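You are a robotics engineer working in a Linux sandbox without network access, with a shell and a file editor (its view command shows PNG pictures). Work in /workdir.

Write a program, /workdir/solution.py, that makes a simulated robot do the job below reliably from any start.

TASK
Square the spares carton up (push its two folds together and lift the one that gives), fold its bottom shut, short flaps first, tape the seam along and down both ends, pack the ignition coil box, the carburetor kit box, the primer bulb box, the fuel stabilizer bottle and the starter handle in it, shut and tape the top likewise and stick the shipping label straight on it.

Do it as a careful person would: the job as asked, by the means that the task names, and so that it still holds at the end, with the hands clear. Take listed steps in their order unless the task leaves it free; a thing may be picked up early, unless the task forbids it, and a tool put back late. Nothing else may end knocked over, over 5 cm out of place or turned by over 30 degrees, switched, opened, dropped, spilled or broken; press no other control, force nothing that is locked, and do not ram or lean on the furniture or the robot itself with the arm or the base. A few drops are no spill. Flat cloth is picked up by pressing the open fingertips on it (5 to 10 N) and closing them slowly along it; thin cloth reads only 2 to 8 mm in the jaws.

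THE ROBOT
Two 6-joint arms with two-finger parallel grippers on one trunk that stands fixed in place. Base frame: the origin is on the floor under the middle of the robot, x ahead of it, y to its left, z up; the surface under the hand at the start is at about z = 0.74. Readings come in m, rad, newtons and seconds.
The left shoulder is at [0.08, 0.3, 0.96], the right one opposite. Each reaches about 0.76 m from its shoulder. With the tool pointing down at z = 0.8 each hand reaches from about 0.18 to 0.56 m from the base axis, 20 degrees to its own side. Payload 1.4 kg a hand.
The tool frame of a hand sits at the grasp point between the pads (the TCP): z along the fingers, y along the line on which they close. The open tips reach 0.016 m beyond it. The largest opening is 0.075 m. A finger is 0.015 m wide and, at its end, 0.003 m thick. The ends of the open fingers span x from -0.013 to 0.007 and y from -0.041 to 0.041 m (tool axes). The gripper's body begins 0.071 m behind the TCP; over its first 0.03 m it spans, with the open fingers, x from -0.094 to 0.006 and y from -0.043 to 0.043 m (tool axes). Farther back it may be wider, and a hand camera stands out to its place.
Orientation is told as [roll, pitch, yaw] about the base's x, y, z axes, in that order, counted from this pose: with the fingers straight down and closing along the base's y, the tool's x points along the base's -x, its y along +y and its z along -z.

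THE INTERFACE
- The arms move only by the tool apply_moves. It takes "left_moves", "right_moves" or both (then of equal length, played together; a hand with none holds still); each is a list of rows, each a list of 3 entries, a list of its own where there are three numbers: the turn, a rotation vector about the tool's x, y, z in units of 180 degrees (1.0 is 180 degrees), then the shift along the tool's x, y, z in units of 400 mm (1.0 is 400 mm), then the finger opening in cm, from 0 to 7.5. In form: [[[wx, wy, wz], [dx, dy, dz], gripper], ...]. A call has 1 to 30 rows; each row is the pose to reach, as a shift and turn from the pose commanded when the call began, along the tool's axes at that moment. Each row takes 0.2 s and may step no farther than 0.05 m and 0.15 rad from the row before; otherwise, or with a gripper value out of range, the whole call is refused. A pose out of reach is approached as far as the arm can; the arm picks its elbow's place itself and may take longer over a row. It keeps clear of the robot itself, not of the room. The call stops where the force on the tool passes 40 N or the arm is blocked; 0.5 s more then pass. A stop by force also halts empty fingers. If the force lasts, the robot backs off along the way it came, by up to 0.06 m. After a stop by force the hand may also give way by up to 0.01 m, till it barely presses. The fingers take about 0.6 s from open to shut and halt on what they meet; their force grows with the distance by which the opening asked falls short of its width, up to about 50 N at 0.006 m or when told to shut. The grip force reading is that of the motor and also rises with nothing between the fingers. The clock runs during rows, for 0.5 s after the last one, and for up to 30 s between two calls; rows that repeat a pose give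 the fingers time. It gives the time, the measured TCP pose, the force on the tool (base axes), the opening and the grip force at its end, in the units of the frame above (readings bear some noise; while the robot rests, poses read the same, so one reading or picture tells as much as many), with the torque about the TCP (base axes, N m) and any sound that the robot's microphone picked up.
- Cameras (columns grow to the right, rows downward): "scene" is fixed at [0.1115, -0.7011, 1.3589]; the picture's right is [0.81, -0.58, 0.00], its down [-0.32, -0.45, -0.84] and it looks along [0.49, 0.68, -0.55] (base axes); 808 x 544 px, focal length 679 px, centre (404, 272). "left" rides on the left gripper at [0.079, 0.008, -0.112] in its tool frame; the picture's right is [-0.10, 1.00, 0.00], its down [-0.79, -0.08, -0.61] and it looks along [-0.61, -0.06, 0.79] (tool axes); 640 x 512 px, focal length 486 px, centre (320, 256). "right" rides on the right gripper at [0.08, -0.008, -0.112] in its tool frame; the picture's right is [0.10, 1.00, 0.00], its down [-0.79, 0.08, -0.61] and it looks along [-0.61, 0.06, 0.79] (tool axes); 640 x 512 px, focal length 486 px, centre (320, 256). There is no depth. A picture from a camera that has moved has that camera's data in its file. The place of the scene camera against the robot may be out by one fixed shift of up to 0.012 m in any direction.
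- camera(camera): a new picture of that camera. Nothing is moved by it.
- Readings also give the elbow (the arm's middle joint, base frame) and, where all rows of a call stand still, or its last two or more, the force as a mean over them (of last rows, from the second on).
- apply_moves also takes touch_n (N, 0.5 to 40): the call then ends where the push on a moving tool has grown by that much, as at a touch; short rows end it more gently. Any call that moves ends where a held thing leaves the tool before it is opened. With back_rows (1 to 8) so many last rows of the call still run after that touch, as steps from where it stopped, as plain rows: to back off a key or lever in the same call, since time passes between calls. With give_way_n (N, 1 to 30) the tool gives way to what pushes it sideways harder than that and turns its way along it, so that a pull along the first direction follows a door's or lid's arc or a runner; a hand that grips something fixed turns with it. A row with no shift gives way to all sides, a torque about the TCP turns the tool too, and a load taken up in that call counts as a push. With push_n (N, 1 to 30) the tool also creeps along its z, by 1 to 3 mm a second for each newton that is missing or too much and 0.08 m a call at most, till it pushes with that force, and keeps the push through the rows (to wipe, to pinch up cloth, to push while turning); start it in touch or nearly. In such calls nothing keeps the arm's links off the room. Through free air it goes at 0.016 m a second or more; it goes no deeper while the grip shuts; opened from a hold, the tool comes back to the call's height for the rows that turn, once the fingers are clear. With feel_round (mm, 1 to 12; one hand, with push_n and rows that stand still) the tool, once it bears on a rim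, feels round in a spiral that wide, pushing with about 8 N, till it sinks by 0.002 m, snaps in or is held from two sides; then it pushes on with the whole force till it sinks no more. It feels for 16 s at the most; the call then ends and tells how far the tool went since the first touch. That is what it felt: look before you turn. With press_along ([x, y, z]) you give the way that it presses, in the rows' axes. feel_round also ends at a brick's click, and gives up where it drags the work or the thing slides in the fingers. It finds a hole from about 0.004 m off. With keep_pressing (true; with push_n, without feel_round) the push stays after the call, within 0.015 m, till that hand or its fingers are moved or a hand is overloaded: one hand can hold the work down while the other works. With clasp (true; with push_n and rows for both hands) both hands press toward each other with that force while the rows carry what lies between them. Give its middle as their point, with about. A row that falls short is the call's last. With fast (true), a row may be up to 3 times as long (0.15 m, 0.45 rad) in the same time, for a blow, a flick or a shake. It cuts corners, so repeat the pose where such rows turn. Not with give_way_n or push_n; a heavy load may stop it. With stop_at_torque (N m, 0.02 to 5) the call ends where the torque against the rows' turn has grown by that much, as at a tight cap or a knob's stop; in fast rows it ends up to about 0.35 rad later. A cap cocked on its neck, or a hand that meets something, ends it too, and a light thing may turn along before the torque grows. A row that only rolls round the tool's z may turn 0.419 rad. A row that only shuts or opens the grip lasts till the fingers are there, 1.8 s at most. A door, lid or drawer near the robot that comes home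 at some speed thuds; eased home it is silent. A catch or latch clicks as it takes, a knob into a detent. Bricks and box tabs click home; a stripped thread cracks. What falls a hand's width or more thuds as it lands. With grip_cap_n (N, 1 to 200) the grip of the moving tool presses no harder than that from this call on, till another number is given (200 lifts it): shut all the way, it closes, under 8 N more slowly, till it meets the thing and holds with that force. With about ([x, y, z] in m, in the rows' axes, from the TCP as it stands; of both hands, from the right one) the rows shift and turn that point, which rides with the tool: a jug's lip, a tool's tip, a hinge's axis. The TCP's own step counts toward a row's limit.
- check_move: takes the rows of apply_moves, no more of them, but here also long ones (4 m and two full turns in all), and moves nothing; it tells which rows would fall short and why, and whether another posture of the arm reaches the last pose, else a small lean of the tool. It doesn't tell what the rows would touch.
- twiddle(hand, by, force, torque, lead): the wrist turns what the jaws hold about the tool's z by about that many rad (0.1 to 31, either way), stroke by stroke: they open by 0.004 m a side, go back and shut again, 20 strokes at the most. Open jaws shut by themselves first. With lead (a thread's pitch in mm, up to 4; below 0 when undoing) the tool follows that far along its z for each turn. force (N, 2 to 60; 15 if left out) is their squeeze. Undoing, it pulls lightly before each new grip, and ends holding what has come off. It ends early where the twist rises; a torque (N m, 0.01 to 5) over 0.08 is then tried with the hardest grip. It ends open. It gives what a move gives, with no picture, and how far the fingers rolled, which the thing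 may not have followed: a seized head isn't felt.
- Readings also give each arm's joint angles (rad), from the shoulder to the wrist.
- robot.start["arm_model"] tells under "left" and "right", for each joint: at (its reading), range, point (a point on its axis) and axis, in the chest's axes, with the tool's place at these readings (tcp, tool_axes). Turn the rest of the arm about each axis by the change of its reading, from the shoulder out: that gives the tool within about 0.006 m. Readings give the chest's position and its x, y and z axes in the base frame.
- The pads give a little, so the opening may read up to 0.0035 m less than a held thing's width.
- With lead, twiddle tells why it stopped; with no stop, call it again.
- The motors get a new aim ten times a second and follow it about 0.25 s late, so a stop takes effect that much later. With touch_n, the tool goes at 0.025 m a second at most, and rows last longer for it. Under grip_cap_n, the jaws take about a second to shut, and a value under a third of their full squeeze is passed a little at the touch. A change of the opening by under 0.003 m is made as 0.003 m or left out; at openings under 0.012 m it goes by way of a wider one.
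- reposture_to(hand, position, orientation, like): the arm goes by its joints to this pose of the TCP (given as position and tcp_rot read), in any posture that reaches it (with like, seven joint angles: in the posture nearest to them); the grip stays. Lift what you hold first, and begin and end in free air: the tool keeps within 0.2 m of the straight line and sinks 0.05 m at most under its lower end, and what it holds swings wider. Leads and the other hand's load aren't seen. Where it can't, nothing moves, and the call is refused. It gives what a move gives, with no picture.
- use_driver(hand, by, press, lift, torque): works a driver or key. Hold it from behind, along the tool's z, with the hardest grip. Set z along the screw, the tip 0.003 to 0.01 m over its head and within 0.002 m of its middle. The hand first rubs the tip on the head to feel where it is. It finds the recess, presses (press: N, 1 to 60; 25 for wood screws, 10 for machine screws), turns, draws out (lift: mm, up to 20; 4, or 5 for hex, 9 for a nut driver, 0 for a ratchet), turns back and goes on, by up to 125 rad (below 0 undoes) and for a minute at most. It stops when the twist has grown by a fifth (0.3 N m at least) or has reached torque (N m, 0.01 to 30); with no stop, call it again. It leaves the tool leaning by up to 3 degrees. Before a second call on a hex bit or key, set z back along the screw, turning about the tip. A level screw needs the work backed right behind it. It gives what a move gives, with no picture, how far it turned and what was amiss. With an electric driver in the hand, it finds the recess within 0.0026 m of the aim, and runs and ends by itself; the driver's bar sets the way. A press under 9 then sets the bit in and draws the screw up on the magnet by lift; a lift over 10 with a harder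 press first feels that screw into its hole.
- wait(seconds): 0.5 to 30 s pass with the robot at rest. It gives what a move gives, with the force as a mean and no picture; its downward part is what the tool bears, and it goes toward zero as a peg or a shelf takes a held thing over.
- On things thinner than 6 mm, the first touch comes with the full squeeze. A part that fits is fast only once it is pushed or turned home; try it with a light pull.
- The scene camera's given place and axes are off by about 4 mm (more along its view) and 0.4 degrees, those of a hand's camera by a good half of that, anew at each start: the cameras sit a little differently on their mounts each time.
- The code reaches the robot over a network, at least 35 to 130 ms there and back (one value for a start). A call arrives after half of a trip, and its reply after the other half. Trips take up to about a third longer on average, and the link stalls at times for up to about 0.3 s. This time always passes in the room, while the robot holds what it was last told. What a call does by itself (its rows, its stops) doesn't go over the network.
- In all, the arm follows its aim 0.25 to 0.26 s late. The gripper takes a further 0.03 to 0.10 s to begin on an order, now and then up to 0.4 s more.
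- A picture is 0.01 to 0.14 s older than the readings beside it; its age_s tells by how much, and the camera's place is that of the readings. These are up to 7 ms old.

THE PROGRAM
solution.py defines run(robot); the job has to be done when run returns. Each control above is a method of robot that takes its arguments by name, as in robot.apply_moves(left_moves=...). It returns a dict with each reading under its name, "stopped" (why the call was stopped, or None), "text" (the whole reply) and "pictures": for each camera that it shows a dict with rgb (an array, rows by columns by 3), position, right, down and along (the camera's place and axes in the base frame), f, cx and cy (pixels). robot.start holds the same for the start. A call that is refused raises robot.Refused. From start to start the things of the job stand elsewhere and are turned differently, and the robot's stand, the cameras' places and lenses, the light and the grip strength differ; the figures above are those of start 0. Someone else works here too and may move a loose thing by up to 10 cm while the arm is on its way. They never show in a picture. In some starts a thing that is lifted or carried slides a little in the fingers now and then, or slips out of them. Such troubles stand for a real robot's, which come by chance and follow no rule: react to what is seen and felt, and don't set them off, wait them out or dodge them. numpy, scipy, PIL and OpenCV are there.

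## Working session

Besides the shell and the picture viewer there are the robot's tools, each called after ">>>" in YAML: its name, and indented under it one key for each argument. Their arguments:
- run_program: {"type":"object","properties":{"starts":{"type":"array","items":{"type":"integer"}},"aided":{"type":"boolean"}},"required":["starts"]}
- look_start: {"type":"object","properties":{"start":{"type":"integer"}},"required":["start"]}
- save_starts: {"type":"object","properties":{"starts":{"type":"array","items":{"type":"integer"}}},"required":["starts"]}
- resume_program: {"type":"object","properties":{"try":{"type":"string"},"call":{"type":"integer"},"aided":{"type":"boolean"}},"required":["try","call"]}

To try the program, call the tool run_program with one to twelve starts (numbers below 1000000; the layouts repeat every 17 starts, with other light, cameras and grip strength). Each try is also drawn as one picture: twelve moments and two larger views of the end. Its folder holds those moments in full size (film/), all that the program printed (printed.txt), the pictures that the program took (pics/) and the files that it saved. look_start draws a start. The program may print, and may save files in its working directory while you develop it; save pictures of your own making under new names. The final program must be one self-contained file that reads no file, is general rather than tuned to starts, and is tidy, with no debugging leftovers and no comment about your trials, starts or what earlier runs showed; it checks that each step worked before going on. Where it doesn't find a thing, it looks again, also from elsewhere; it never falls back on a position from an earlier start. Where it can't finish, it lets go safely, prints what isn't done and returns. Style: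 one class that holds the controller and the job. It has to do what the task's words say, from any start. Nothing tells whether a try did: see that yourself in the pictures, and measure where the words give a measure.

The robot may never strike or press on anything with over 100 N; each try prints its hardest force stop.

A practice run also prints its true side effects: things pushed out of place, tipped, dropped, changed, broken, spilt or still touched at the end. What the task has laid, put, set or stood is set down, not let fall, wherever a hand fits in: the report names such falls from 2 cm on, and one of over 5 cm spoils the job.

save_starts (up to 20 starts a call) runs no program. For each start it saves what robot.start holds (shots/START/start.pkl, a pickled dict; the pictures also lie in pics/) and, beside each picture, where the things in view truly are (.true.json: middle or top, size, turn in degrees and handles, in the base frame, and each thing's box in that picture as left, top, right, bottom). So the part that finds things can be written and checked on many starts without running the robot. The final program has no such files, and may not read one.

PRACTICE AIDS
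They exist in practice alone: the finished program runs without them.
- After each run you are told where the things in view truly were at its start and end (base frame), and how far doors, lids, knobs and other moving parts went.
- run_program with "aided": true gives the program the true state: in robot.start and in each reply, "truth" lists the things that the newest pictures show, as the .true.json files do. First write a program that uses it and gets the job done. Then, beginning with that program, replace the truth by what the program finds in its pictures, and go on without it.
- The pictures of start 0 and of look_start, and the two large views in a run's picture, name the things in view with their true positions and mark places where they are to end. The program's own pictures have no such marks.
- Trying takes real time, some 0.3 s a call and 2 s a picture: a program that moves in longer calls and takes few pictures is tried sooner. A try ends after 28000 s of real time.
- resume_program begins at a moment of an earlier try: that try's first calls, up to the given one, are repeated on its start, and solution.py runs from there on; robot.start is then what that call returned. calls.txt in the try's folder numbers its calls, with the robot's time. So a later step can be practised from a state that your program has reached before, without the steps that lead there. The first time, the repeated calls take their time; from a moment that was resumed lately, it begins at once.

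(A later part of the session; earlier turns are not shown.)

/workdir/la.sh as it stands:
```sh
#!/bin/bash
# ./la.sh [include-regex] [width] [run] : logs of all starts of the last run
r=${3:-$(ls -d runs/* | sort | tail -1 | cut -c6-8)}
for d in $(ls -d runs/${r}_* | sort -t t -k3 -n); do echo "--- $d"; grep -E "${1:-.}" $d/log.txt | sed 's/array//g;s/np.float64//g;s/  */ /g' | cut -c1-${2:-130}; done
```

>>> run_program:
  starts: [0,1,2,3,4,6,7,8,9,10,11,13]
  aided: true

```text
start 0: the program ran to its end; ended at 1519 s after 1015 calls; force stops 0; side effects: none; picture: runs/073_start0/film.png
truly, at the start (base frame, m): spares carton middle [0.35, 0.035, 0.742], turned 2.0 degrees; ignition coil box middle [0.581, 0.357, 0.758], turned 4.0 degrees; spares carton inside top [0.352, -0.007, 0.818], turned 2.0 degrees; carburetor kit box middle [0.346, 0.229, 0.752], turned 122.0 degrees; primer bulb box middle [0.476, 0.297, 0.756], turned -134.0 degrees; fuel stabilizer bottle middle [0.307, 0.458, 0.753], turned 176.0 degrees; starter handle middle [0.248, 0.343, 0.75], turned -90.0 degrees; shipping label middle [0.534, -0.339, 0.815], turned -63.0 degrees; spares carton left wall middle [0.32, 0.034, 0.748], turned to 2.0 degrees (shut 90.0, open 0.0); spares carton left bottom flap middle [0.323, -0.048, 0.748], turned to 0.0 degrees (shut 90.0, open 0.0); spares carton front bottom flap middle [0.353, -0.051, 0.742], turned to 0.0 degrees (shut 90.0, open 0.0); spares carton left top flap middle [0.317, 0.117, 0.748], turned to 0.0 degrees (shut 90.0, open 0.0); spares carton front top flap middle [0.347, 0.122, 0.742], turned to 0.0 degrees (shut 90.0, open 0.0); spares carton back wall middle [0.5, 0.041, 0.751], turned to 178.0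 degrees (shut 90.0, open 0.0); spares carton back bottom flap middle [0.503, -0.045, 0.751], turned to 0.0 degrees (shut 90.0, open 0.0); spares carton back top flap middle [0.497, 0.127, 0.751], turned to 0.0 degrees (shut 90.0, open 0.0)
truly, at the end (base frame, m): spares carton middle [0.47, 0.011, 0.79], turned -101.0 degrees; shipping label middle [0.375, 0.03, 0.84], turned -13.0 degrees; red tape gun middle [0.359, -0.302, 0.769], turned 84.0 degrees; label feeder middle [0.557, -0.328, 0.777], turned -63.0 degrees
truly, parts that move: spares carton left wall turns from 90 (shut) to 0 (open) degrees: 2 at the start, 2 to 135 on the way, 88.4 at the end; spares carton left bottom flap turns from 90 (shut) to 0 (open) degrees: 0 at the start, 0 to 152.8 on the way, 89.7 at the end; spares carton front bottom flap turns from 90 (shut) to 0 (open) degrees: 0 at the start, 0 to 90.4 on the way, 90 at the end; spares carton left top flap turns from 90 (shut) to 0 (open) degrees: 0 at the start, -78.5 to 142.1 on the way, 90 at the end; spares carton front top flap turns from 90 (shut) to 0 (open) degrees: 0 at the start, 0 to 90.3 on the way, 90.2 at the end; spares carton back wall turns from 90 (shut) to 0 (open) degrees: 178 at the start, 45 to 178 on the way, 91.6 at the end; spares carton back bottom flap turns from 90 (shut) to 0 (open) degrees: 0 at the start, 0 to 90.4 on the way, 90 at the end; spares carton back top flap turns from 90 (shut) to 0 (open) degrees: 0 at the start, -2 to 90.3 on the way, 90.3 at the end

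start 1: the program ran to its end; ended at 1400 s after 903 calls; force stops 1, the hardest at 41 N; side effects: none; picture: runs/073_start1/film.png
truly, at the start (base frame, m): spares carton middle [0.492, 0.053, 0.742], turned -87.0 degrees; ignition coil box middle [0.669, 0.385, 0.758], turned 84.0 degrees; spares carton inside top [0.45, 0.051, 0.818], turned -87.0 degrees; carburetor kit box middle [0.417, 0.221, 0.752], turned -174.0 degrees; primer bulb box middle [0.468, 0.463, 0.756], turned -85.0 degrees; fuel stabilizer bottle middle [0.589, 0.227, 0.753], turned -103.0 degrees; starter handle middle [0.314, 0.172, 0.75], turned 57.0 degrees; shipping label middle [0.553, -0.463, 0.815], turned -62.0 degrees; spares carton back bottom flap middle [0.412, -0.101, 0.751], turned to 0.0 degrees (shut 90.0, open 0.0); spares carton front bottom flap middle [0.405, 0.049, 0.742], turned to 0.0 degrees (shut 90.0, open 0.0); spares carton left bottom flap middle [0.408, 0.079, 0.748], turned to 0.0 degrees (shut 90.0, open 0.0); spares carton right bottom flap middle [0.417, -0.131, 0.744], turned to -0.0 degrees (shut 90.0, open 0.0); spares carton back wall middle [0.498, -0.097, 0.751], turned to 178.0 degrees (shut 90.0, open 0.0); spares carton left wall middle [0.49, 0.083, 0.748], turned to 2.0 degrees (shut 90.0, open 0.0); spares carton back top flap middle [0.584, -0.093, 0.751], turned to 0.0 degrees (shut 90.0, open 0.0); red tape gun middle [0.353, -0.379, 0.769], turned 91.0 degrees
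truly, at the end (base frame, m): 
truly, parts that move: spares carton back bottom flap turns from 90 (shut) to 0 (open) degrees: 0 at the start, 0 to 90.3 on the way, 90 at the end; spares carton front bottom flap turns from 90 (shut) to 0 (open) degrees: 0 at the start, 0 to 90.3 on the way, 90 at the end; spares carton left bottom flap turns from 90 (shut) to 0 (open) degrees: 0 at the start, 0 to 149.1 on the way, 89.7 at the end; spares carton right bottom flap turns from 90 (shut) to 0 (open) degrees: -0 at the start, -0 to 145.6 on the way, 89.7 at the end; spares carton back wall turns from 90 (shut) to 0 (open) degrees: 178 at the start, 45 to 178 on the way, 91.7 at the end; spares carton left wall turns from 90 (shut) to 0 (open) degrees: 2 at the start, 2 to 135 on the way, 88.3 at the end; spares carton back top flap turns from 90 (shut) to 0 (open) degrees: 0 at the start, 0 to 90.3 on the way, 90.3 at the end; spares carton left top flap turns from 90 (shut) to 0 (open) degrees: 0 at the start, -78.5 to 142.2 on the way, 90 at the end

start 2: the program ran to its end; ended at 1448 s after 940 calls; force stops 0; side effects: none; picture: runs/073_start2/film.png
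truly, at the start (base frame, m): spares carton middle [0.368, 0.031, 0.742], turned -119.0 degrees; ignition coil box middle [0.365, 0.322, 0.758], turned -30.0 degrees; spares carton inside top [0.332, 0.051, 0.818], turned -119.0 degrees; carburetor kit box middle [0.228, 0.222, 0.752], turned -22.0 degrees; primer bulb box middle [0.412, 0.462, 0.756], turned -153.0 degrees; fuel stabilizer bottle middle [0.477, 0.223, 0.753], turned -10.0 degrees; starter handle middle [0.542, 0.325, 0.75], turned 123.0 degrees; shipping label middle [0.432, -0.372, 0.815], turned -101.0 degrees; spares carton back bottom flap middle [0.22, -0.057, 0.751], turned to 0.0 degrees (shut 90.0, open 0.0); spares carton back wall middle [0.295, -0.1, 0.751], turned to 178.0 degrees (shut 90.0, open 0.0); spares carton right bottom flap middle [0.208, -0.085, 0.744], turned to -0.0 degrees (shut 90.0, open 0.0); spares carton right wall middle [0.28, -0.126, 0.744], turned to 2.0 degrees (shut 90.0, open 0.0); spares carton back top flap middle [0.37, -0.142, 0.751], turned to 0.0 degrees (shut 90.0, open 0.0); spares carton front bottom flap middle [0.293, 0.073, 0.742], turned to 0.0 degrees (shut 90.0, open 0.0); spares carton right top flap middle [0.352, -0.167, 0.744], turned to -0.0 degrees (shut 90.0, open 0.0); spares carton left bottom flap middle [0.311, 0.097, 0.748], turned to 0.0 degrees (shut 90.0, open 0.0)
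truly, at the end (base frame, m): spares carton middle [0.465, -0.036, 0.79], turned -120.0 degrees; shipping label middle [0.37, -0.181, 0.74], turned -44.0 degrees; red tape gun middle [0.307, -0.43, 0.769], turned 88.0 degrees; label feeder middle [0.457, -0.377, 0.777], turned -101.0 degrees; spares carton right wall middle [0.344, -0.092, 0.79], turned to 88.3 degrees (shut 90.0, open 0.0)
truly, parts that move: spares carton back bottom flap turns from 90 (shut) to 0 (open) degrees: 0 at the start, 0 to 90.3 on the way, 90 at the end; spares carton back wall turns from 90 (shut) to 0 (open) degrees: 178 at the start, 45 to 178 on the way, 91.7 at the end; spares carton right bottom flap turns from 90 (shut) to 0 (open) degrees: -0 at the start, -0 to 145.5 on the way, 89.7 at the end; spares carton right wall turns from 90 (shut) to 0 (open) degrees: 2 at the start, 2 to 135 on the way, 88.3 at the end; spares carton back top flap turns from 90 (shut) to 0 (open) degrees: 0 at the start, -1.1 to 90.3 on the way, 90.2 at the end; spares carton front bottom flap turns from 90 (shut) to 0 (open) degrees: 0 at the start, 0 to 90.3 on the way, 90 at the end; spares carton right top flap turns from 90 (shut) to 0 (open) degrees: -0 at the start, -80.7 to 144.9 on the way, 89.9 at the end; spares carton left bottom flap turns from 90 (shut) to 0 (open) degrees: 0 at the start, 0 to 142.3 on the way, 89.7 at the end

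start 3: the program ran to its end; ended at 850 s after 485 calls; force stops 0; side effects: none; picture: runs/073_start3/film.png
truly, at the start (base frame, m): spares carton middle [0.357, 0.124, 0.742], turned -76.0 degrees; ignition coil box middle [0.568, 0.298, 0.758], turned -24.0 degrees; spares carton inside top [0.316, 0.114, 0.818], turned -76.0 degrees; carburetor kit box middle [0.275, 0.443, 0.752], turned 23.0 degrees; primer bulb box middle [0.443, 0.494, 0.756], turned -74.0 degrees; fuel stabilizer bottle middle [0.397, 0.355, 0.753], turned -61.0 degrees; starter handle middle [0.289, 0.322, 0.75], turned -93.0 degrees; shipping label middle [0.549, -0.338, 0.815], turned -63.0 degrees; spares carton back bottom flap middle [0.308, -0.042, 0.751], turned to 0.0 degrees (shut 90.0, open 0.0); spares carton right bottom flap middle [0.319, -0.071, 0.744], turned to -0.0 degrees (shut 90.0, open 0.0); spares carton front bottom flap middle [0.273, 0.103, 0.742], turned to 0.0 degrees (shut 90.0, open 0.0); spares carton back wall middle [0.392, -0.022, 0.751], turned to 178.0 degrees (shut 90.0, open 0.0); spares carton left bottom flap middle [0.27, 0.134, 0.748], turned to 0.0 degrees (shut 90.0, open 0.0); spares carton right wall middle [0.399, -0.052, 0.744], turned to 2.0 degrees (shut 90.0, open 0.0); spares carton left wall middle [0.35, 0.153, 0.748], turned to 2.0 degrees (shut 90.0, open 0.0); spares carton back top flap middle [0.476, -0.002, 0.751], turned to 0.0 degrees (shut 90.0, open 0.0)
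truly, at the end (base frame, m): spares carton middle [0.385, -0.01, 0.895], turned -16.0 degrees; ignition coil box middle [0.568, 0.298, 0.758], turned -24.0 degrees; primer bulb box middle [0.443, 0.494, 0.756], turned -74.0 degrees; fuel stabilizer bottle middle [0.466, 0.394, 0.753], turned -10.0 degrees; starter handle middle [0.349, 0.531, 0.75], turned -51.0 degrees; shipping label middle [0.549, -0.338, 0.815], turned -63.0 degrees; red tape gun middle [0.404, -0.342, 0.769], turned 90.0 degrees; spares carton front top flap middle [0.361, -0.093, 0.893], turned to 3.2 degrees (shut 90.0, open 0.0); label feeder middle [0.572, -0.326, 0.777], turned -63.0 degrees; spares carton right top flap middle [0.467, -0.119, 0.819], turned to 0.0 degrees (shut 90.0, open 0.0); spares carton left top flap middle [0.262, -0.061, 0.818], turned to 1.2 degrees (shut 90.0, open 0.0)
truly, parts that move: spares carton back bottom flap turns from 90 (shut) to 0 (open) degrees: 0 at the start, 0 to 14.5 on the way, 1.7 at the end; spares carton right bottom flap turns from 90 (shut) to 0 (open) degrees: -0 at the start, -0 to 142.2 on the way, 86 at the end; spares carton front bottom flap turns from 90 (shut) to 0 (open) degrees: 0 at the start, 0 to 90.4 on the way, 53.1 at the end; spares carton back wall turns from 90 (shut) to 0 (open) degrees: 178 at the start, 45 to 178 on the way, 91.7 at the end; spares carton left bottom flap turns from 90 (shut) to 0 (open) degrees: 0 at the start, 0 to 147.5 on the way, 88.4 at the end; spares carton right wall turns from 90 (shut) to 0 (open) degrees: 2 at the start, 2 to 135 on the way, 88.3 at the end; spares carton left wall turns from 90 (shut) to 0 (open) degrees: 2 at the start, 2 to 135 on the way, 88.3 at the end; spares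 carton back top flap turns from 90 (shut) to 0 (open) degrees: 0 at the start, -1.9 to 1.5 on the way, 1.2 at the end

start 4: the program ran to its end; ended at 1488 s after 1005 calls; force stops 0; side effects: none; picture: runs/073_start4/film.png
truly, at the start (base frame, m): spares carton middle [0.443, -0.014, 0.742], turned -71.0 degrees; ignition coil box middle [0.669, 0.243, 0.758], turned 135.0 degrees; spares carton inside top [0.403, -0.028, 0.818], turned -71.0 degrees; carburetor kit box middle [0.671, 0.404, 0.752], turned -152.0 degrees; primer bulb box middle [0.454, 0.275, 0.756], turned -168.0 degrees; fuel stabilizer bottle middle [0.295, 0.397, 0.753], turned -147.0 degrees; starter handle middle [0.269, 0.21, 0.75], turned 7.0 degrees; shipping label middle [0.495, -0.359, 0.815], turned -100.0 degrees; spares carton front bottom flap middle [0.361, -0.042, 0.742], turned to 0.0 degrees (shut 90.0, open 0.0); spares carton left bottom flap middle [0.355, -0.013, 0.748], turned to 0.0 degrees (shut 90.0, open 0.0); spares carton back bottom flap middle [0.409, -0.184, 0.751], turned to 0.0 degrees (shut 90.0, open 0.0); spares carton left wall middle [0.433, 0.014, 0.748], turned to 2.0 degrees (shut 90.0, open 0.0); spares carton right bottom flap middle [0.423, -0.211, 0.744], turned to -0.0 degrees (shut 90.0, open 0.0); spares carton back wall middle [0.491, -0.156, 0.751], turned to 178.0 degrees (shut 90.0, open 0.0); spares carton left top flap middle [0.511, 0.041, 0.748], turned to 0.0 degrees (shut 90.0, open 0.0); spares carton front top flap middle [0.524, 0.014, 0.742], turned to 0.0 degrees (shut 90.0, open 0.0)
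truly, at the end (base frame, m): spares carton middle [0.462, 0.008, 0.79], turned -89.0 degrees; carburetor kit box middle [0.416, -0.04, 0.759], turned 91.0 degrees; primer bulb box middle [0.418, -0.001, 0.788], turned 96.0 degrees; fuel stabilizer bottle middle [0.415, 0.054, 0.76], turned 91.0 degrees; starter handle middle [0.36, 0.002, 0.803], turned 179.0 degrees; shipping label middle [0.495, -0.359, 0.815], turned -100.0 degrees; red tape gun middle [0.28, -0.404, 0.769], turned 89.0 degrees; label feeder middle [0.52, -0.363, 0.777], turned -100.0 degrees; spares carton left top flap middle [0.383, 0.12, 0.872], turned to -10.9 degrees (shut 90.0, open 0.0); spares carton right top flap middle [0.387, -0.108, 0.872], turned to -9.7 degrees (shut 90.0, open 0.0); spares carton left wall middle [0.383, 0.112, 0.79], turned to 89.2 degrees (shut 90.0, open 0.0)
truly, parts that move: spares carton front bottom flap turns from 90 (shut) to 0 (open) degrees: 0 at the start, 0 to 90.3 on the way, 90.1 at the end; spares carton left bottom flap turns from 90 (shut) to 0 (open) degrees: 0 at the start, 0 to 148.4 on the way, 89.8 at the end; spares carton back bottom flap turns from 90 (shut) to 0 (open) degrees: 0 at the start, 0 to 90.3 on the way, 90.1 at the end; spares carton left wall turns from 90 (shut) to 0 (open) degrees: 2 at the start, 2 to 135 on the way, 89.2 at the end; spares carton right bottom flap turns from 90 (shut) to 0 (open) degrees: -0 at the start, -0 to 142 on the way, 89.8 at the end; spares carton back wall turns from 90 (shut) to 0 (open) degrees: 178 at the start, 45 to 178 on the way, 90.8 at the end; spares carton left top flap turns from 90 (shut) to 0 (open) degrees: 0 at the start, -84.8 to 2.5 on the way, -10.9 at the end; spares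 carton front top flap turns from 90 (shut) to 0 (open) degrees: 0 at the start, -1.9 to 10.5 on the way, 0.7 at the end

start 6: the program ran to its end; ended at 1582 s after 990 calls; force stops 0; side effects: none; picture: runs/073_start6/film.png
truly, at the start (base frame, m): ignition coil box middle [0.446, 0.341, 0.758], turned -116.0 degrees; spares carton inside top [0.281, 0.025, 0.818], turned -25.0 degrees; carburetor kit box middle [0.558, 0.472, 0.752], turned 178.0 degrees; primer bulb box middle [0.427, 0.484, 0.756], turned -119.0 degrees; fuel stabilizer bottle middle [0.583, 0.268, 0.753], turned -17.0 degrees; starter handle middle [0.315, 0.428, 0.75], turned 33.0 degrees; shipping label middle [0.441, -0.318, 0.815], turned -112.0 degrees; spares carton left bottom flap middle [0.237, 0.001, 0.748], turned to 0.0 degrees (shut 90.0, open 0.0); spares carton front bottom flap middle [0.263, -0.015, 0.742], turned to 0.0 degrees (shut 90.0, open 0.0); spares carton left wall middle [0.271, 0.076, 0.748], turned to 2.0 degrees (shut 90.0, open 0.0); spares carton back bottom flap middle [0.399, -0.078, 0.751], turned to 0.0 degrees (shut 90.0, open 0.0); spares carton back wall middle [0.435, 0.0, 0.751], turned to 178.0 degrees (shut 90.0, open 0.0); spares carton left top flap middle [0.306, 0.151, 0.748], turned to 0.0 degrees (shut 90.0, open 0.0); spares carton front top flap middle [0.335, 0.142, 0.742], turned to 0.0 degrees (shut 90.0, open 0.0); spares carton back top flap middle [0.471, 0.079, 0.751], turned to 0.0 degrees (shut 90.0, open 0.0); spares carton right top flap middle [0.497, 0.063, 0.744], turned to -0.0 degrees (shut 90.0, open 0.0)
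truly, at the end (base frame, m): spares carton middle [0.327, 0.032, 0.79], turned 62.0 degrees; shipping label middle [0.275, -0.121, 0.758], turned 144.0 degrees; red tape gun middle [0.289, -0.403, 0.769], turned 89.0 degrees; label feeder middle [0.465, -0.328, 0.777], turned -112.0 degrees
truly, parts that move: spares carton left bottom flap turns from 90 (shut) to 0 (open) degrees: 0 at the start, 0 to 146.6 on the way, 89.7 at the end; spares carton front bottom flap turns from 90 (shut) to 0 (open) degrees: 0 at the start, 0 to 90.3 on the way, 90 at the end; spares carton left wall turns from 90 (shut) to 0 (open) degrees: 2 at the start, 2 to 135 on the way, 89 at the end; spares carton back bottom flap turns from 90 (shut) to 0 (open) degrees: 0 at the start, 0 to 90.3 on the way, 90 at the end; spares carton back wall turns from 90 (shut) to 0 (open) degrees: 178 at the start, 45 to 178 on the way, 91 at the end; spares carton left top flap turns from 90 (shut) to 0 (open) degrees: 0 at the start, -80.7 to 142.1 on the way, 90 at the end; spares carton front top flap turns from 90 (shut) to 0 (open) degrees: 0 at the start, 0 to 90.3 on the way, 90.3 at the end; spares carton back top flap turns from 90 (shut) to 0 (open) degrees: 0 at the start, -0.9 to 90.3 on the way, 90.3 at the end

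start 7: the program ran to its end; ended at 545 s after 303 calls; force stops 0; side effects: none; picture: runs/073_start7/film.png
truly, at the start (base frame, m): spares carton middle [0.425, 0.12, 0.742], turned -67.0 degrees; ignition coil box middle [0.522, 0.35, 0.758], turned -41.0 degrees; spares carton inside top [0.387, 0.103, 0.818], turned -67.0 degrees; carburetor kit box middle [0.628, 0.495, 0.752], turned -71.0 degrees; primer bulb box middle [0.259, 0.448, 0.756], turned -3.0 degrees; fuel stabilizer bottle middle [0.606, 0.164, 0.753], turned 30.0 degrees; starter handle middle [0.284, 0.272, 0.75], turned 120.0 degrees; shipping label middle [0.538, -0.285, 0.815], turned -128.0 degrees; spares carton back bottom flap middle [0.404, -0.052, 0.751], turned to 0.0 degrees (shut 90.0, open 0.0); spares carton front bottom flap middle [0.346, 0.086, 0.742], turned to 0.0 degrees (shut 90.0, open 0.0); spares carton left bottom flap middle [0.338, 0.115, 0.748], turned to 0.0 degrees (shut 90.0, open 0.0); spares carton back wall middle [0.484, -0.018, 0.751], turned to 178.0 degrees (shut 90.0, open 0.0); spares carton left wall middle [0.414, 0.147, 0.748], turned to 2.0 degrees (shut 90.0, open 0.0); red tape gun middle [0.336, -0.32, 0.769], turned 102.0 degrees; spares carton back top flap middle [0.563, 0.015, 0.751], turned to 0.0 degrees (shut 90.0, open 0.0); spares carton left top flap middle [0.49, 0.18, 0.748], turned to 0.0 degrees (shut 90.0, open 0.0)
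truly, at the end (base frame, m): spares carton middle [0.337, 0.29, 0.742], turned -86.0 degrees; ignition coil box middle [0.522, 0.35, 0.758], turned -41.0 degrees; spares carton inside top [0.295, 0.286, 0.818], turned -86.0 degrees; carburetor kit box middle [0.628, 0.495, 0.752], turned -71.0 degrees; primer bulb box middle [0.259, 0.448, 0.756], turned -3.0 degrees; fuel stabilizer bottle middle [0.419, 0.508, 0.753], turned 32.0 degrees; starter handle middle [0.361, 0.439, 0.75], turned 94.0 degrees; shipping label middle [0.538, -0.285, 0.815], turned -128.0 degrees; spares carton left bottom flap middle [0.25, 0.341, 0.802], turned to -0.0 degrees (shut 90.0, open 0.0); spares carton left wall middle [0.332, 0.347, 0.802], turned to 49.6 degrees (shut 90.0, open 0.0); spares carton left top flap middle [0.414, 0.354, 0.802], turned to 0.3 degrees (shut 90.0, open 0.0); spares carton back bottom flap middle [0.258, 0.186, 0.86], turned to 0.4 degrees (shut 90.0, open 0.0); spares carton back wall middle [0.344, 0.193, 0.86], turned to 130.4 degrees (shut 90.0, open 0.0); red tape gun middle [0.336, -0.321, 0.769], turned 101.0 degrees; spares carton front bottom flap middle [0.251, 0.283, 0.742], turned to 0.4 degrees (shut 90.0, open 0.0); spares carton back top flap middle [0.43, 0.2, 0.86], turned to 0.0 degrees (shut 90.0, open 0.0)
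truly, parts that move: spares carton back bottom flap turns from 90 (shut) to 0 (open) degrees: 0 at the start, 0 to 0.5 on the way, 0.4 at the end; spares carton front bottom flap turns from 90 (shut) to 0 (open) degrees: 0 at the start, 0 to 0.8 on the way, 0.4 at the end; spares carton left bottom flap turns from 90 (shut) to 0 (open) degrees: 0 at the start, 0 to 0 on the way, -0 at the end; spares carton back wall turns from 90 (shut) to 0 (open) degrees: 178 at the start, 75.1 to 178 on the way, 130.4 at the end; spares carton left wall turns from 90 (shut) to 0 (open) degrees: 2 at the start, 2 to 104.9 on the way, 49.6 at the end; spares carton back top flap turns from 90 (shut) to 0 (open) degrees: 0 at the start, 0 to 0 on the way, 0 at the end; spares carton left top flap turns from 90 (shut) to 0 (open) degrees: 0 at the start, 0 to 0.4 on the way, 0.3 at the end; spares carton front top flap turns from 90 (shut) to 0 (open) degrees: 0 at the start, 0 to 0.1 on the way, 0.1 at the end

start 8: the program ran to its end; ended at 1219 s after 785 calls; force stops 0; side effects: spares grip was dropped, not set down; picture: runs/073_start8/film.png
truly, at the start (base frame, m): spares carton middle [0.469, -0.048, 0.742], turned -111.0 degrees; ignition coil box middle [0.662, 0.144, 0.758], turned 93.0 degrees; spares carton inside top [0.43, -0.033, 0.818], turned -111.0 degrees; carburetor kit box middle [0.543, 0.235, 0.752], turned 86.0 degrees; primer bulb box middle [0.407, 0.41, 0.756], turned -54.0 degrees; fuel stabilizer bottle middle [0.487, 0.134, 0.753], turned 164.0 degrees; starter handle middle [0.415, 0.257, 0.75], turned -47.0 degrees; shipping label middle [0.525, -0.432, 0.815], turned -67.0 degrees; spares carton left bottom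 flap middle [0.403, 0.01, 0.748], turned to 0.0 degrees (shut 90.0, open 0.0); spares carton back bottom flap middle [0.335, -0.157, 0.751], turned to 0.0 degrees (shut 90.0, open 0.0); spares carton front bottom flap middle [0.388, -0.017, 0.742], turned to 0.0 degrees (shut 90.0, open 0.0); spares carton right bottom flap middle [0.328, -0.187, 0.744], turned to -0.0 degrees (shut 90.0, open 0.0); spares carton left wall middle [0.48, -0.02, 0.748], turned to 2.0 degrees (shut 90.0, open 0.0); spares carton back wall middle [0.416, -0.188, 0.751], turned to 178.0 degrees (shut 90.0, open 0.0); spares carton right wall middle [0.405, -0.216, 0.744], turned to 2.0 degrees (shut 90.0, open 0.0); spares carton left top flap middle [0.557, -0.049, 0.748], turned to 0.0 degrees (shut 90.0, open 0.0)
truly, at the end (base frame, m): spares carton middle [0.479, 0.001, 0.79], turned -91.0 degrees; ignition coil box middle [0.374, -0.007, 0.765], turned 88.0 degrees; spares carton inside top [0.402, 0.003, 0.748], turned -91.0 degrees; carburetor kit box middle [0.432, -0.041, 0.759], turned -93.0 degrees; primer bulb box middle [0.433, -0.004, 0.789], turned -90.0 degrees; fuel stabilizer bottle middle [0.431, 0.048, 0.76], turned 93.0 degrees; shipping label middle [0.525, -0.432, 0.815], turned -67.0 degrees; red tape gun middle [0.384, -0.472, 0.769], turned 86.0 degrees; spares carton left top flap middle [0.405, 0.135, 0.861], turned to -45.7 degrees (shut 90.0, open 0.0); spares carton right top flap middle [0.399, -0.132, 0.862], turned to -43.3 degrees (shut 90.0, open 0.0); label feeder middle [0.549, -0.422, 0.777], turned -67.0 degrees; spares carton left wall middle [0.405, 0.108, 0.79], turned to 88.7 degrees (shut 90.0, open 0.0); spares carton right wall middle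 [0.399, -0.105, 0.79], turned to 88.7 degrees (shut 90.0, open 0.0)
truly, parts that move: spares carton left bottom flap turns from 90 (shut) to 0 (open) degrees: 0 at the start, 0 to 152.6 on the way, 90 at the end; spares carton back bottom flap turns from 90 (shut) to 0 (open) degrees: 0 at the start, 0 to 90.4 on the way, 90.3 at the end; spares carton front bottom flap turns from 90 (shut) to 0 (open) degrees: 0 at the start, 0 to 90.4 on the way, 90.3 at the end; spares carton right bottom flap turns from 90 (shut) to 0 (open) degrees: -0 at the start, -0 to 151.5 on the way, 90 at the end; spares carton left wall turns from 90 (shut) to 0 (open) degrees: 2 at the start, 2 to 135 on the way, 88.7 at the end; spares carton back wall turns from 90 (shut) to 0 (open) degrees: 178 at the start, 45 to 178 on the way, 91.3 at the end; spares carton right wall turns from 90 (shut) to 0 (open) degrees: 2 at the start, 2 to 135 on the way, 88.7 at the end; spares carton left top flap turns from 90 (shut) to 0 (open) degrees: 0 at the start, -80.5 to 0.2 on the way, -45.7 at the end

start 9: the program ran to its end; ended at 1258 s after 767 calls; force stops 0; side effects: none; picture: runs/073_start9/film.png
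truly, at the start (base frame, m): spares carton middle [0.494, 0.106, 0.742], turned -120.0 degrees; ignition coil box middle [0.692, 0.196, 0.758], turned -58.0 degrees; spares carton inside top [0.457, 0.127, 0.818], turned -120.0 degrees; carburetor kit box middle [0.557, 0.508, 0.752], turned 56.0 degrees; primer bulb box middle [0.731, 0.374, 0.756], turned -136.0 degrees; fuel stabilizer bottle middle [0.702, 0.518, 0.753], turned 102.0 degrees; starter handle middle [0.552, 0.4, 0.75], turned -60.0 degrees; shipping label middle [0.657, -0.282, 0.815], turned -77.0 degrees; spares carton back bottom flap middle [0.344, 0.019, 0.751], turned to 0.0 degrees (shut 90.0, open 0.0); spares carton right bottom flap middle [0.332, -0.009, 0.744], turned to -0.0 degrees (shut 90.0, open 0.0); spares carton back wall middle [0.418, -0.024, 0.751], turned to 178.0 degrees (shut 90.0, open 0.0); spares carton front bottom flap middle [0.419, 0.149, 0.742], turned to 0.0 degrees (shut 90.0, open 0.0); spares carton back top flap middle [0.493, -0.067, 0.751], turned to 0.0 degrees (shut 90.0, open 0.0); spares carton left bottom flap middle [0.437, 0.173, 0.748], turned to 0.0 degrees (shut 90.0, open 0.0); spares carton left wall middle [0.509, 0.132, 0.748], turned to 2.0 degrees (shut 90.0, open 0.0); spares carton front top flap middle [0.568, 0.062, 0.742], turned to 0.0 degrees (shut 90.0, open 0.0)
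truly, at the end (base frame, m): spares carton middle [0.452, -0.01, 0.79], turned -98.0 degrees; shipping label middle [0.35, 0.01, 0.84], turned -8.0 degrees; red tape gun middle [0.499, -0.379, 0.769], turned 90.0 degrees; spares carton left wall middle [0.391, 0.106, 0.79], turned to 89.1 degrees (shut 90.0, open 0.0); spares carton right wall middle [0.36, -0.106, 0.79], turned to 89.1 degrees (shut 90.0, open 0.0)
truly, parts that move: spares carton back bottom flap turns from 90 (shut) to 0 (open) degrees: 0 at the start, 0 to 90.3 on the way, 90 at the end; spares carton right bottom flap turns from 90 (shut) to 0 (open) degrees: -0 at the start, -0 to 141.4 on the way, 89.7 at the end; spares carton back wall turns from 90 (shut) to 0 (open) degrees: 178 at the start, 45 to 178 on the way, 90.9 at the end; spares carton front bottom flap turns from 90 (shut) to 0 (open) degrees: 0 at the start, 0 to 90.3 on the way, 90 at the end; spares carton back top flap turns from 90 (shut) to 0 (open) degrees: 0 at the start, -1 to 90.3 on the way, 90.3 at the end; spares carton left bottom flap turns from 90 (shut) to 0 (open) degrees: 0 at the start, 0 to 146.5 on the way, 89.7 at the end; spares carton left wall turns from 90 (shut) to 0 (open) degrees: 2 at the start, 2 to 135 on the way, 89.1 at the end; spares carton front top flap turns from 90 (shut) to 0 (open) degrees: 0 at the start, -0.1 to 90.3 on the way, 90.2 at the end

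start 10: the program ran to its end; ended at 1540 s after 993 calls; force stops 0; side effects: none; picture: runs/073_start10/film.png
truly, at the start (base frame, m): spares carton middle [0.324, 0.02, 0.742], turned -77.0 degrees; ignition coil box middle [0.505, 0.271, 0.758], turned -173.0 degrees; spares carton inside top [0.283, 0.01, 0.818], turned -77.0 degrees; carburetor kit box middle [0.61, 0.449, 0.752], turned 174.0 degrees; primer bulb box middle [0.407, 0.209, 0.756], turned -81.0 degrees; fuel stabilizer bottle middle [0.523, 0.159, 0.753], turned -35.0 degrees; starter handle middle [0.384, 0.299, 0.75], turned -179.0 degrees; shipping label middle [0.56, -0.419, 0.815], turned -53.0 degrees; spares carton front bottom flap middle [0.24, 0.0, 0.742], turned to 0.0 degrees (shut 90.0, open 0.0); spares carton back bottom flap middle [0.273, -0.146, 0.751], turned to 0.0 degrees (shut 90.0, open 0.0); spares carton left bottom flap middle [0.237, 0.031, 0.748], turned to 0.0 degrees (shut 90.0, open 0.0); spares carton back wall middle [0.357, -0.127, 0.751], turned to 178.0 degrees (shut 90.0, open 0.0); spares carton left wall middle [0.317, 0.049, 0.748], turned to 2.0 degrees (shut 90.0, open 0.0); spares carton right bottom flap middle [0.283, -0.174, 0.744], turned to -0.0 degrees (shut 90.0, open 0.0); spares carton right wall middle [0.364, -0.156, 0.744], turned to 2.0 degrees (shut 90.0, open 0.0); spares carton front top flap middle [0.408, 0.039, 0.742], turned to 0.0 degrees (shut 90.0, open 0.0)
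truly, at the end (base frame, m): spares carton middle [0.472, -0.021, 0.79], turned -111.0 degrees; shipping label middle [0.502, -0.491, 0.74], turned -1.0 degrees; red tape gun middle [0.348, -0.423, 0.769], turned 89.0 degrees; label feeder middle [0.581, -0.403, 0.777], turned -53.0 degrees; spares carton right wall middle [0.361, -0.092, 0.79], turned to 90.3 degrees (shut 90.0, open 0.0)
truly, parts that move: spares carton front bottom flap turns from 90 (shut) to 0 (open) degrees: 0 at the start, 0 to 90.3 on the way, 90 at the end; spares carton back bottom flap turns from 90 (shut) to 0 (open) degrees: 0 at the start, 0 to 90.3 on the way, 90 at the end; spares carton left bottom flap turns from 90 (shut) to 0 (open) degrees: 0 at the start, 0 to 142.3 on the way, 89.7 at the end; spares carton back wall turns from 90 (shut) to 0 (open) degrees: 178 at the start, 45 to 178 on the way, 89.7 at the end; spares carton left wall turns from 90 (shut) to 0 (open) degrees: 2 at the start, 2 to 135 on the way, 90.3 at the end; spares carton right bottom flap turns from 90 (shut) to 0 (open) degrees: -0 at the start, -0.1 to 143.2 on the way, 89.7 at the end; spares carton right wall turns from 90 (shut) to 0 (open) degrees: 2 at the start, 2 to 135 on the way, 90.3 at the end; spares carton front top flap turns from 90 (shut) to 0 (open) degrees: 0 at the start, 0 to 90.3 on the way, 90.3 at the end

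start 11: the program ran to its end; ended at 1105 s after 727 calls; force stops 1, the hardest at 40 N; side effects: none; picture: runs/073_start11/film.png
truly, at the start (base frame, m): spares carton middle [0.357, -0.042, 0.742], turned -72.0 degrees; ignition coil box middle [0.557, 0.406, 0.758], turned -121.0 degrees; spares carton inside top [0.317, -0.055, 0.818], turned -72.0 degrees; carburetor kit box middle [0.366, 0.366, 0.752], turned -43.0 degrees; primer bulb box middle [0.461, 0.345, 0.756], turned -63.0 degrees; fuel stabilizer bottle middle [0.518, 0.221, 0.753], turned 12.0 degrees; starter handle middle [0.29, 0.228, 0.75], turned 21.0 degrees; shipping label middle [0.597, -0.465, 0.815], turned -95.0 degrees; spares carton front bottom flap middle [0.275, -0.069, 0.742], turned to 0.0 degrees (shut 90.0, open 0.0); spares carton left bottom flap middle [0.269, -0.039, 0.748], turned to 0.0 degrees (shut 90.0, open 0.0); spares carton left wall middle [0.348, -0.014, 0.748], turned to 2.0 degrees (shut 90.0, open 0.0); spares carton back bottom flap middle [0.321, -0.211, 0.751], turned to 0.0 degrees (shut 90.0, open 0.0); spares carton back wall middle [0.403, -0.185, 0.751], turned to 178.0 degrees (shut 90.0, open 0.0); spares carton front top flap middle [0.439, -0.016, 0.742], turned to 0.0 degrees (shut 90.0, open 0.0); spares carton left top flap middle [0.426, 0.011, 0.748], turned to 0.0 degrees (shut 90.0, open 0.0); spares carton back top flap middle [0.485, -0.159, 0.751], turned to 0.0 degrees (shut 90.0, open 0.0)
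truly, at the end (base frame, m): spares carton middle [0.476, 0.008, 0.79], turned -90.0 degrees; primer bulb box middle [0.45, 0.395, 0.756], turned -69.0 degrees; fuel stabilizer bottle middle [0.434, 0.046, 0.76], turned -87.0 degrees; starter handle middle [0.295, 0.441, 0.75], turned 121.0 degrees; shipping label middle [0.597, -0.465, 0.815], turned -95.0 degrees; red tape gun middle [0.416, -0.419, 0.769], turned 82.0 degrees; spares carton left top flap middle [0.398, 0.14, 0.86], turned to -46.8 degrees (shut 90.0, open 0.0); spares carton right top flap middle [0.401, -0.129, 0.861], turned to -45.9 degrees (shut 90.0, open 0.0); spares carton left wall middle [0.399, 0.112, 0.79], turned to 88.6 degrees (shut 90.0, open 0.0); label feeder middle [0.623, -0.467, 0.777], turned -95.0 degrees; spares carton right wall middle [0.4, -0.101, 0.79], turned to 88.6 degrees (shut 90.0, open 0.0)
truly, parts that move: spares carton front bottom flap turns from 90 (shut) to 0 (open) degrees: 0 at the start, -1.5 to 90.3 on the way, 90.2 at the end; spares carton left bottom flap turns from 90 (shut) to 0 (open) degrees: 0 at the start, 0 to 147.2 on the way, 89.9 at the end; spares carton left wall turns from 90 (shut) to 0 (open) degrees: 2 at the start, 2 to 135 on the way, 88.6 at the end; spares carton back bottom flap turns from 90 (shut) to 0 (open) degrees: 0 at the start, -0.8 to 90.3 on the way, 90.2 at the end; spares carton back wall turns from 90 (shut) to 0 (open) degrees: 178 at the start, 45 to 178 on the way, 91.4 at the end; spares carton front top flap turns from 90 (shut) to 0 (open) degrees: 0 at the start, -0.5 to 1.8 on the way, 0.9 at the end; spares carton left top flap turns from 90 (shut) to 0 (open) degrees: 0 at the start, -82.8 to 0.4 on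 the way, -46.8 at the end; spares carton back top flap turns from 90 (shut) to 0 (open) degrees: 0 at the start, -0.2 to 2.2 on the way, 0.2 at the end

start 13: the program ran to its end; ended at 1431 s after 879 calls; force stops 0; side effects: none; picture: runs/073_start13/film.png
truly, at the start (base frame, m): ignition coil box middle [0.455, 0.232, 0.758], turned -61.0 degrees; spares carton inside top [0.242, 0.103, 0.818], turned -81.0 degrees; carburetor kit box middle [0.508, 0.401, 0.752], turned -146.0 degrees; primer bulb box middle [0.656, 0.314, 0.756], turned 81.0 degrees; fuel stabilizer bottle middle [0.545, -0.01, 0.753], turned -105.0 degrees; starter handle middle [0.375, 0.38, 0.75], turned -85.0 degrees; shipping label middle [0.466, -0.296, 0.815], turned -100.0 degrees; red tape gun middle [0.287, -0.431, 0.769], turned 88.0 degrees; label feeder middle [0.491, -0.3, 0.777], turned -100.0 degrees; spares carton right bottom flap middle [0.232, -0.081, 0.744], turned to -0.0 degrees (shut 90.0, open 0.0); spares carton right wall middle [0.313, -0.067, 0.744], turned to 2.0 degrees (shut 90.0, open 0.0); spares carton back bottom flap middle [0.223, -0.052, 0.751], turned to 0.0 degrees (shut 90.0, open 0.0); spares carton back wall middle [0.308, -0.038, 0.751], turned to 178.0 degrees (shut 90.0, open 0.0); spares carton right top flap middle [0.395, -0.054, 0.744], turned to -0.0 degrees (shut 90.0, open 0.0); spares carton back top flap middle [0.394, -0.023, 0.751], turned to 0.0 degrees (shut 90.0, open 0.0)
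truly, at the end (base frame, m): spares carton middle [0.323, 0.043, 0.79], turned 60.0 degrees; shipping label middle [0.366, 0.022, 0.84], turned -29.0 degrees; red tape gun middle [0.281, -0.437, 0.769], turned 85.0 degrees; label feeder middle [0.491, -0.3, 0.777], turned -100.0 degrees
truly, parts that move: spares carton right bottom flap turns from 90 (shut) to 0 (open) degrees: -0 at the start, -0 to 143.2 on the way, 89.7 at the end; spares carton right wall turns from 90 (shut) to 0 (open) degrees: 2 at the start, 2 to 135 on the way, 89.2 at the end; spares carton back bottom flap turns from 90 (shut) to 0 (open) degrees: 0 at the start, 0 to 90.3 on the way, 90 at the end; spares carton back wall turns from 90 (shut) to 0 (open) degrees: 178 at the start, 45 to 178 on the way, 90.8 at the end; spares carton right top flap turns from 90 (shut) to 0 (open) degrees: -0 at the start, -82.4 to 144.8 on the way, 90 at the end; spares carton back top flap turns from 90 (shut) to 0 (open) degrees: 0 at the start, -0.9 to 90.3 on the way, 90.2 at the end; spares carton left wall turns from 90 (shut) to 0 (open) degrees: 2 at the start, 2 to 135 on the way, 89.2 at the end; spares carton left top flap turns from 90 (shut) to 0 (open) degrees: 0 at the start, -78.2 to 142.1 on the way, 90 at the end
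```

```bash
cd /workdir
./la.sh "Trouble|  at |STOP|Not done|Traceback|Error" 150 073 | sed 's/; the commanded.*//;s/ (the readings.*//' | awk '/^---/{n=0} n++<14'
```

```text
--- runs/073_start0
--- runs/073_start1
Trouble: the starter handle wasn't where it had been
 at approach:1263 < take:1281 < transfer:1345 < bring:1470 < arrange:1505 #82
 STOP 416 ['stopped in row 4 (left hand): the held thing left the tool
Trouble: the carburetor kit box has slipped out of the left hand
 at check_holds:738 < play:780 < play:2133 < move:807 < nudge:824 #416
 STOP 590 ['stopped in row 2 (left hand): the force on the tool passed its limit at 41 N
Trouble: the starter handle has slipped out of the left hand
 at check_holds:738 < play:780 < play:2133 < move:807 < nudge:824 #592
Trouble: the label wasn't caught
 at take_label:1968 < label:2012 < attempt:2037 #813
Trouble: the label feeder wasn't where it had been
 at approach:1263 < take_label:1957 < label:2012 < attempt:2037 #827
Trouble: the label wasn't caught
--- runs/073_start2
Trouble: the carburetor kit box wasn't where it had been
 at approach:1263 < take:1281 < transfer:1345 < bring:1470 < pack:1927 #418
Trouble: the label wasn't caught
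 at take_label:1968 < label:2012 < attempt:2037 #819
Trouble: the label wasn't caught
 at take_label:1968 < label:2012 < attempt:2037 #852
Trouble: the label wasn't caught
 at take_label:1968 < label:2012 < attempt:2037 #870
Trouble: the label wasn't caught
 at take_label:1968 < label:2012 < attempt:2037 #901
Trouble: the label wasn't caught
 at take_label:1968 < label:2012 < attempt:2037 #934
Not done: labelling the carton
--- runs/073_start3
Trouble: the starter handle wasn't where it had been
 at approach:1263 < take:1281 < transfer:1345 < bring:1470 < arrange:1505 #86
Trouble: the right hand found no free way
 at travel:984 < reach:994 < arrange:1508 < square_up:1602 < attempt:2037 #191
Trouble: the tape wasn't cut
 at tape:1882 < attempt:2037 #405
Trouble: the carton has been moved
 at check_carton:1239 < reach:995 < carry:1643 < stand:1684 < tape:1830 #432
Trouble: the right hand found no free way
 at travel:984 < reach:994 < carry:1643 < stand:1684 < tape:1830 #439
Trouble: the carton isn't seen as it should be
 at see_carton:1225 < attempt:2036 #459
Trouble: the carton isn't seen as it should be
--- runs/073_start4
Trouble: the starter handle wasn't where it had been
 at approach:1263 < take:1281 < transfer:1345 < bring:1470 < arrange:1505 #81
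Trouble: the tape wasn't cut
 at tape:1882 < attempt:2037 #363
Trouble: the tape wasn't cut
 at tape:1882 < attempt:2037 #434
Trouble: the tape wasn't cut
 at tape:1882 < attempt:2037 #510
Trouble: the short flaps didn't go down
 at shut_short:1803 < attempt:2037 #900
Trouble: the short flaps didn't go down
 at shut_short:1803 < attempt:2037 #925
Trouble: the short flaps didn't go down
--- runs/073_start6
Trouble: the tape doesn't hold the flaps down
 at tape:1889 < attempt:2037 #341
 STOP 529 ['stopped in row 5 (left hand): the held thing left the tool
Trouble: the fuel stabilizer bottle has slipped out of the left hand
 at check_holds:738 < play:780 < play:2133 < travel:982 < put:1301 #529
Trouble: the fuel stabilizer bottle wasn't where it had been
 at approach:1263 < take:1281 < transfer:1345 < pack:1923 < attempt:2037 #543
Trouble: the label wasn't caught
 at take_label:1968 < label:2012 < attempt:2037 #868
Trouble: the label feeder isn't to be seen
 at see:1250 < approach:1260 < take_label:1957 < label:2012 < attempt:2037 #890
Trouble: the label wasn't caught
 at take_label:1968 < label:2012 < attempt:2037 #928
--- runs/073_start7
Trouble: the starter handle wasn't gripped as it should be
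 at take:1291 < transfer:1345 < bring:1470 < arrange:1505 < square_up:1602 #90
Trouble: the starter handle wasn't where it had been
 at approach:1263 < take:1281 < transfer:1345 < bring:1470 < arrange:1505 #201
Trouble: the right hand found no free way
 at travel:984 < reach:994 < arrange:1508 < square_up:1602 < attempt:2037 #209
Trouble: the right hand found no free way
 at travel:984 < reach:994 < arrange:1508 < square_up:1602 < attempt:2037 #218
Trouble: the starter handle wasn't where it had been
 at approach:1263 < drag_spare:1446 < bring:1471 < arrange:1505 < square_up:1602 #297
Not done: squaring the carton up, folding the bottom's short flaps, folding the bottom's long flaps, taping the bottom, standing the carton upright, p
--- runs/073_start8
Trouble: the fuel stabilizer bottle wasn't where it had been
 at approach:1263 < take:1281 < transfer:1345 < bring:1470 < arrange:1505 #110
Trouble: the tape doesn't hold the flaps down
 at tape:1889 < attempt:2037 #410
 STOP 698 ['heard: thud, thud', 'stopped in row 11 (left hand): the held thing left the tool
Trouble: the starter handle has slipped out of the left hand
 at check_holds:738 < play:780 < play:2133 < travel:982 < put:1301 #698
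Trouble: the starter handle wasn't where it had been
 at approach:1263 < take:1281 < transfer:1345 < pack:1923 < attempt:2037 #720
Trouble: the starter handle isn't to be seen
 at see:1250 < approach:1260 < take:1281 < transfer:1345 < pack:1923 #739
Trouble: the starter handle isn't to be seen
 at see:1250 < approach:1260 < take:1281 < transfer:1345 < pack:1923 #758
--- runs/073_start9
 STOP 471 ['stopped in row 7 (left hand): the arm was blocked (hand on something outside)
Trouble: stopped in row 7 (left hand): the arm was blocked (hand on something outside)
 at move:808 < drag:1430 < drag_spare:1447 < bring:1471 < pack:1927 #471
 STOP 485 ['stopped in row 7 (left hand): the arm was blocked (hand on something outside)
Trouble: stopped in row 7 (left hand): the arm was blocked (hand on something outside)
 at move:808 < drag:1430 < drag_spare:1447 < bring:1471 < pack:1927 #485
 STOP 557 ['left hand out of reach, approached as far as the arm can: row 16 (row 16: joint 4 at its end (1 is at the shoulder); short by 0.011 m and 
--- runs/073_start10
 STOP 92 ['stopped in row 14 (left hand): the held thing left the tool
Trouble: the starter handle has slipped out of the left hand
 at check_holds:738 < play:780 < play:2133 < travel:982 < put:1301 #92
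Trouble: the starter handle wasn't where it had been
 at approach:1263 < take:1281 < transfer:1345 < pack:1923 < attempt:2037 #629
Trouble: the starter handle wasn't gripped as it should be
 at take:1291 < transfer:1345 < pack:1923 < attempt:2037 #645
Trouble: the starter handle wasn't gripped as it should be
 at take:1291 < transfer:1345 < pack:1923 < attempt:2037 #665
Trouble: the starter handle wasn't where it had been
 at approach:1263 < take:1281 < transfer:1345 < pack:1923 < attempt:2037 #679
Trouble: the label wasn't caught
 at take_label:1968 < label:2012 < attempt:2037 #881
--- runs/073_start11
 STOP 150 ['stopped in row 7 (left hand): the force on the tool passed its limit at 40 N
Trouble: stopped in row 7 (left hand): the force on the tool passed its limit at 40 N
 at move:808 < square:1574 < square_up:1603 < attempt:2037 #150
Trouble: the primer bulb box wasn't where it had been
 at approach:1263 < take:1281 < transfer:1345 < bring:1470 < arrange:1505 #196
Trouble: the right hand found no free way
 at travel:984 < reach:994 < arrange:1508 < square_up:1602 < attempt:2037 #204
Trouble: the right hand found no free way
 at travel:984 < reach:994 < arrange:1508 < square_up:1602 < attempt:2037 #212
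Trouble: the primer bulb box wasn't gripped as it should be
 at take:1291 < transfer:1345 < pack:1923 < attempt:2037 #654
Trouble: the primer bulb box wasn't where it had been
 at approach:1263 < take:1281 < transfer:1345 < pack:1923 < attempt:2037 #668
--- runs/073_start13
Trouble: the tape doesn't hold the flaps down
 at tape:1889 < attempt:2037 #358
```

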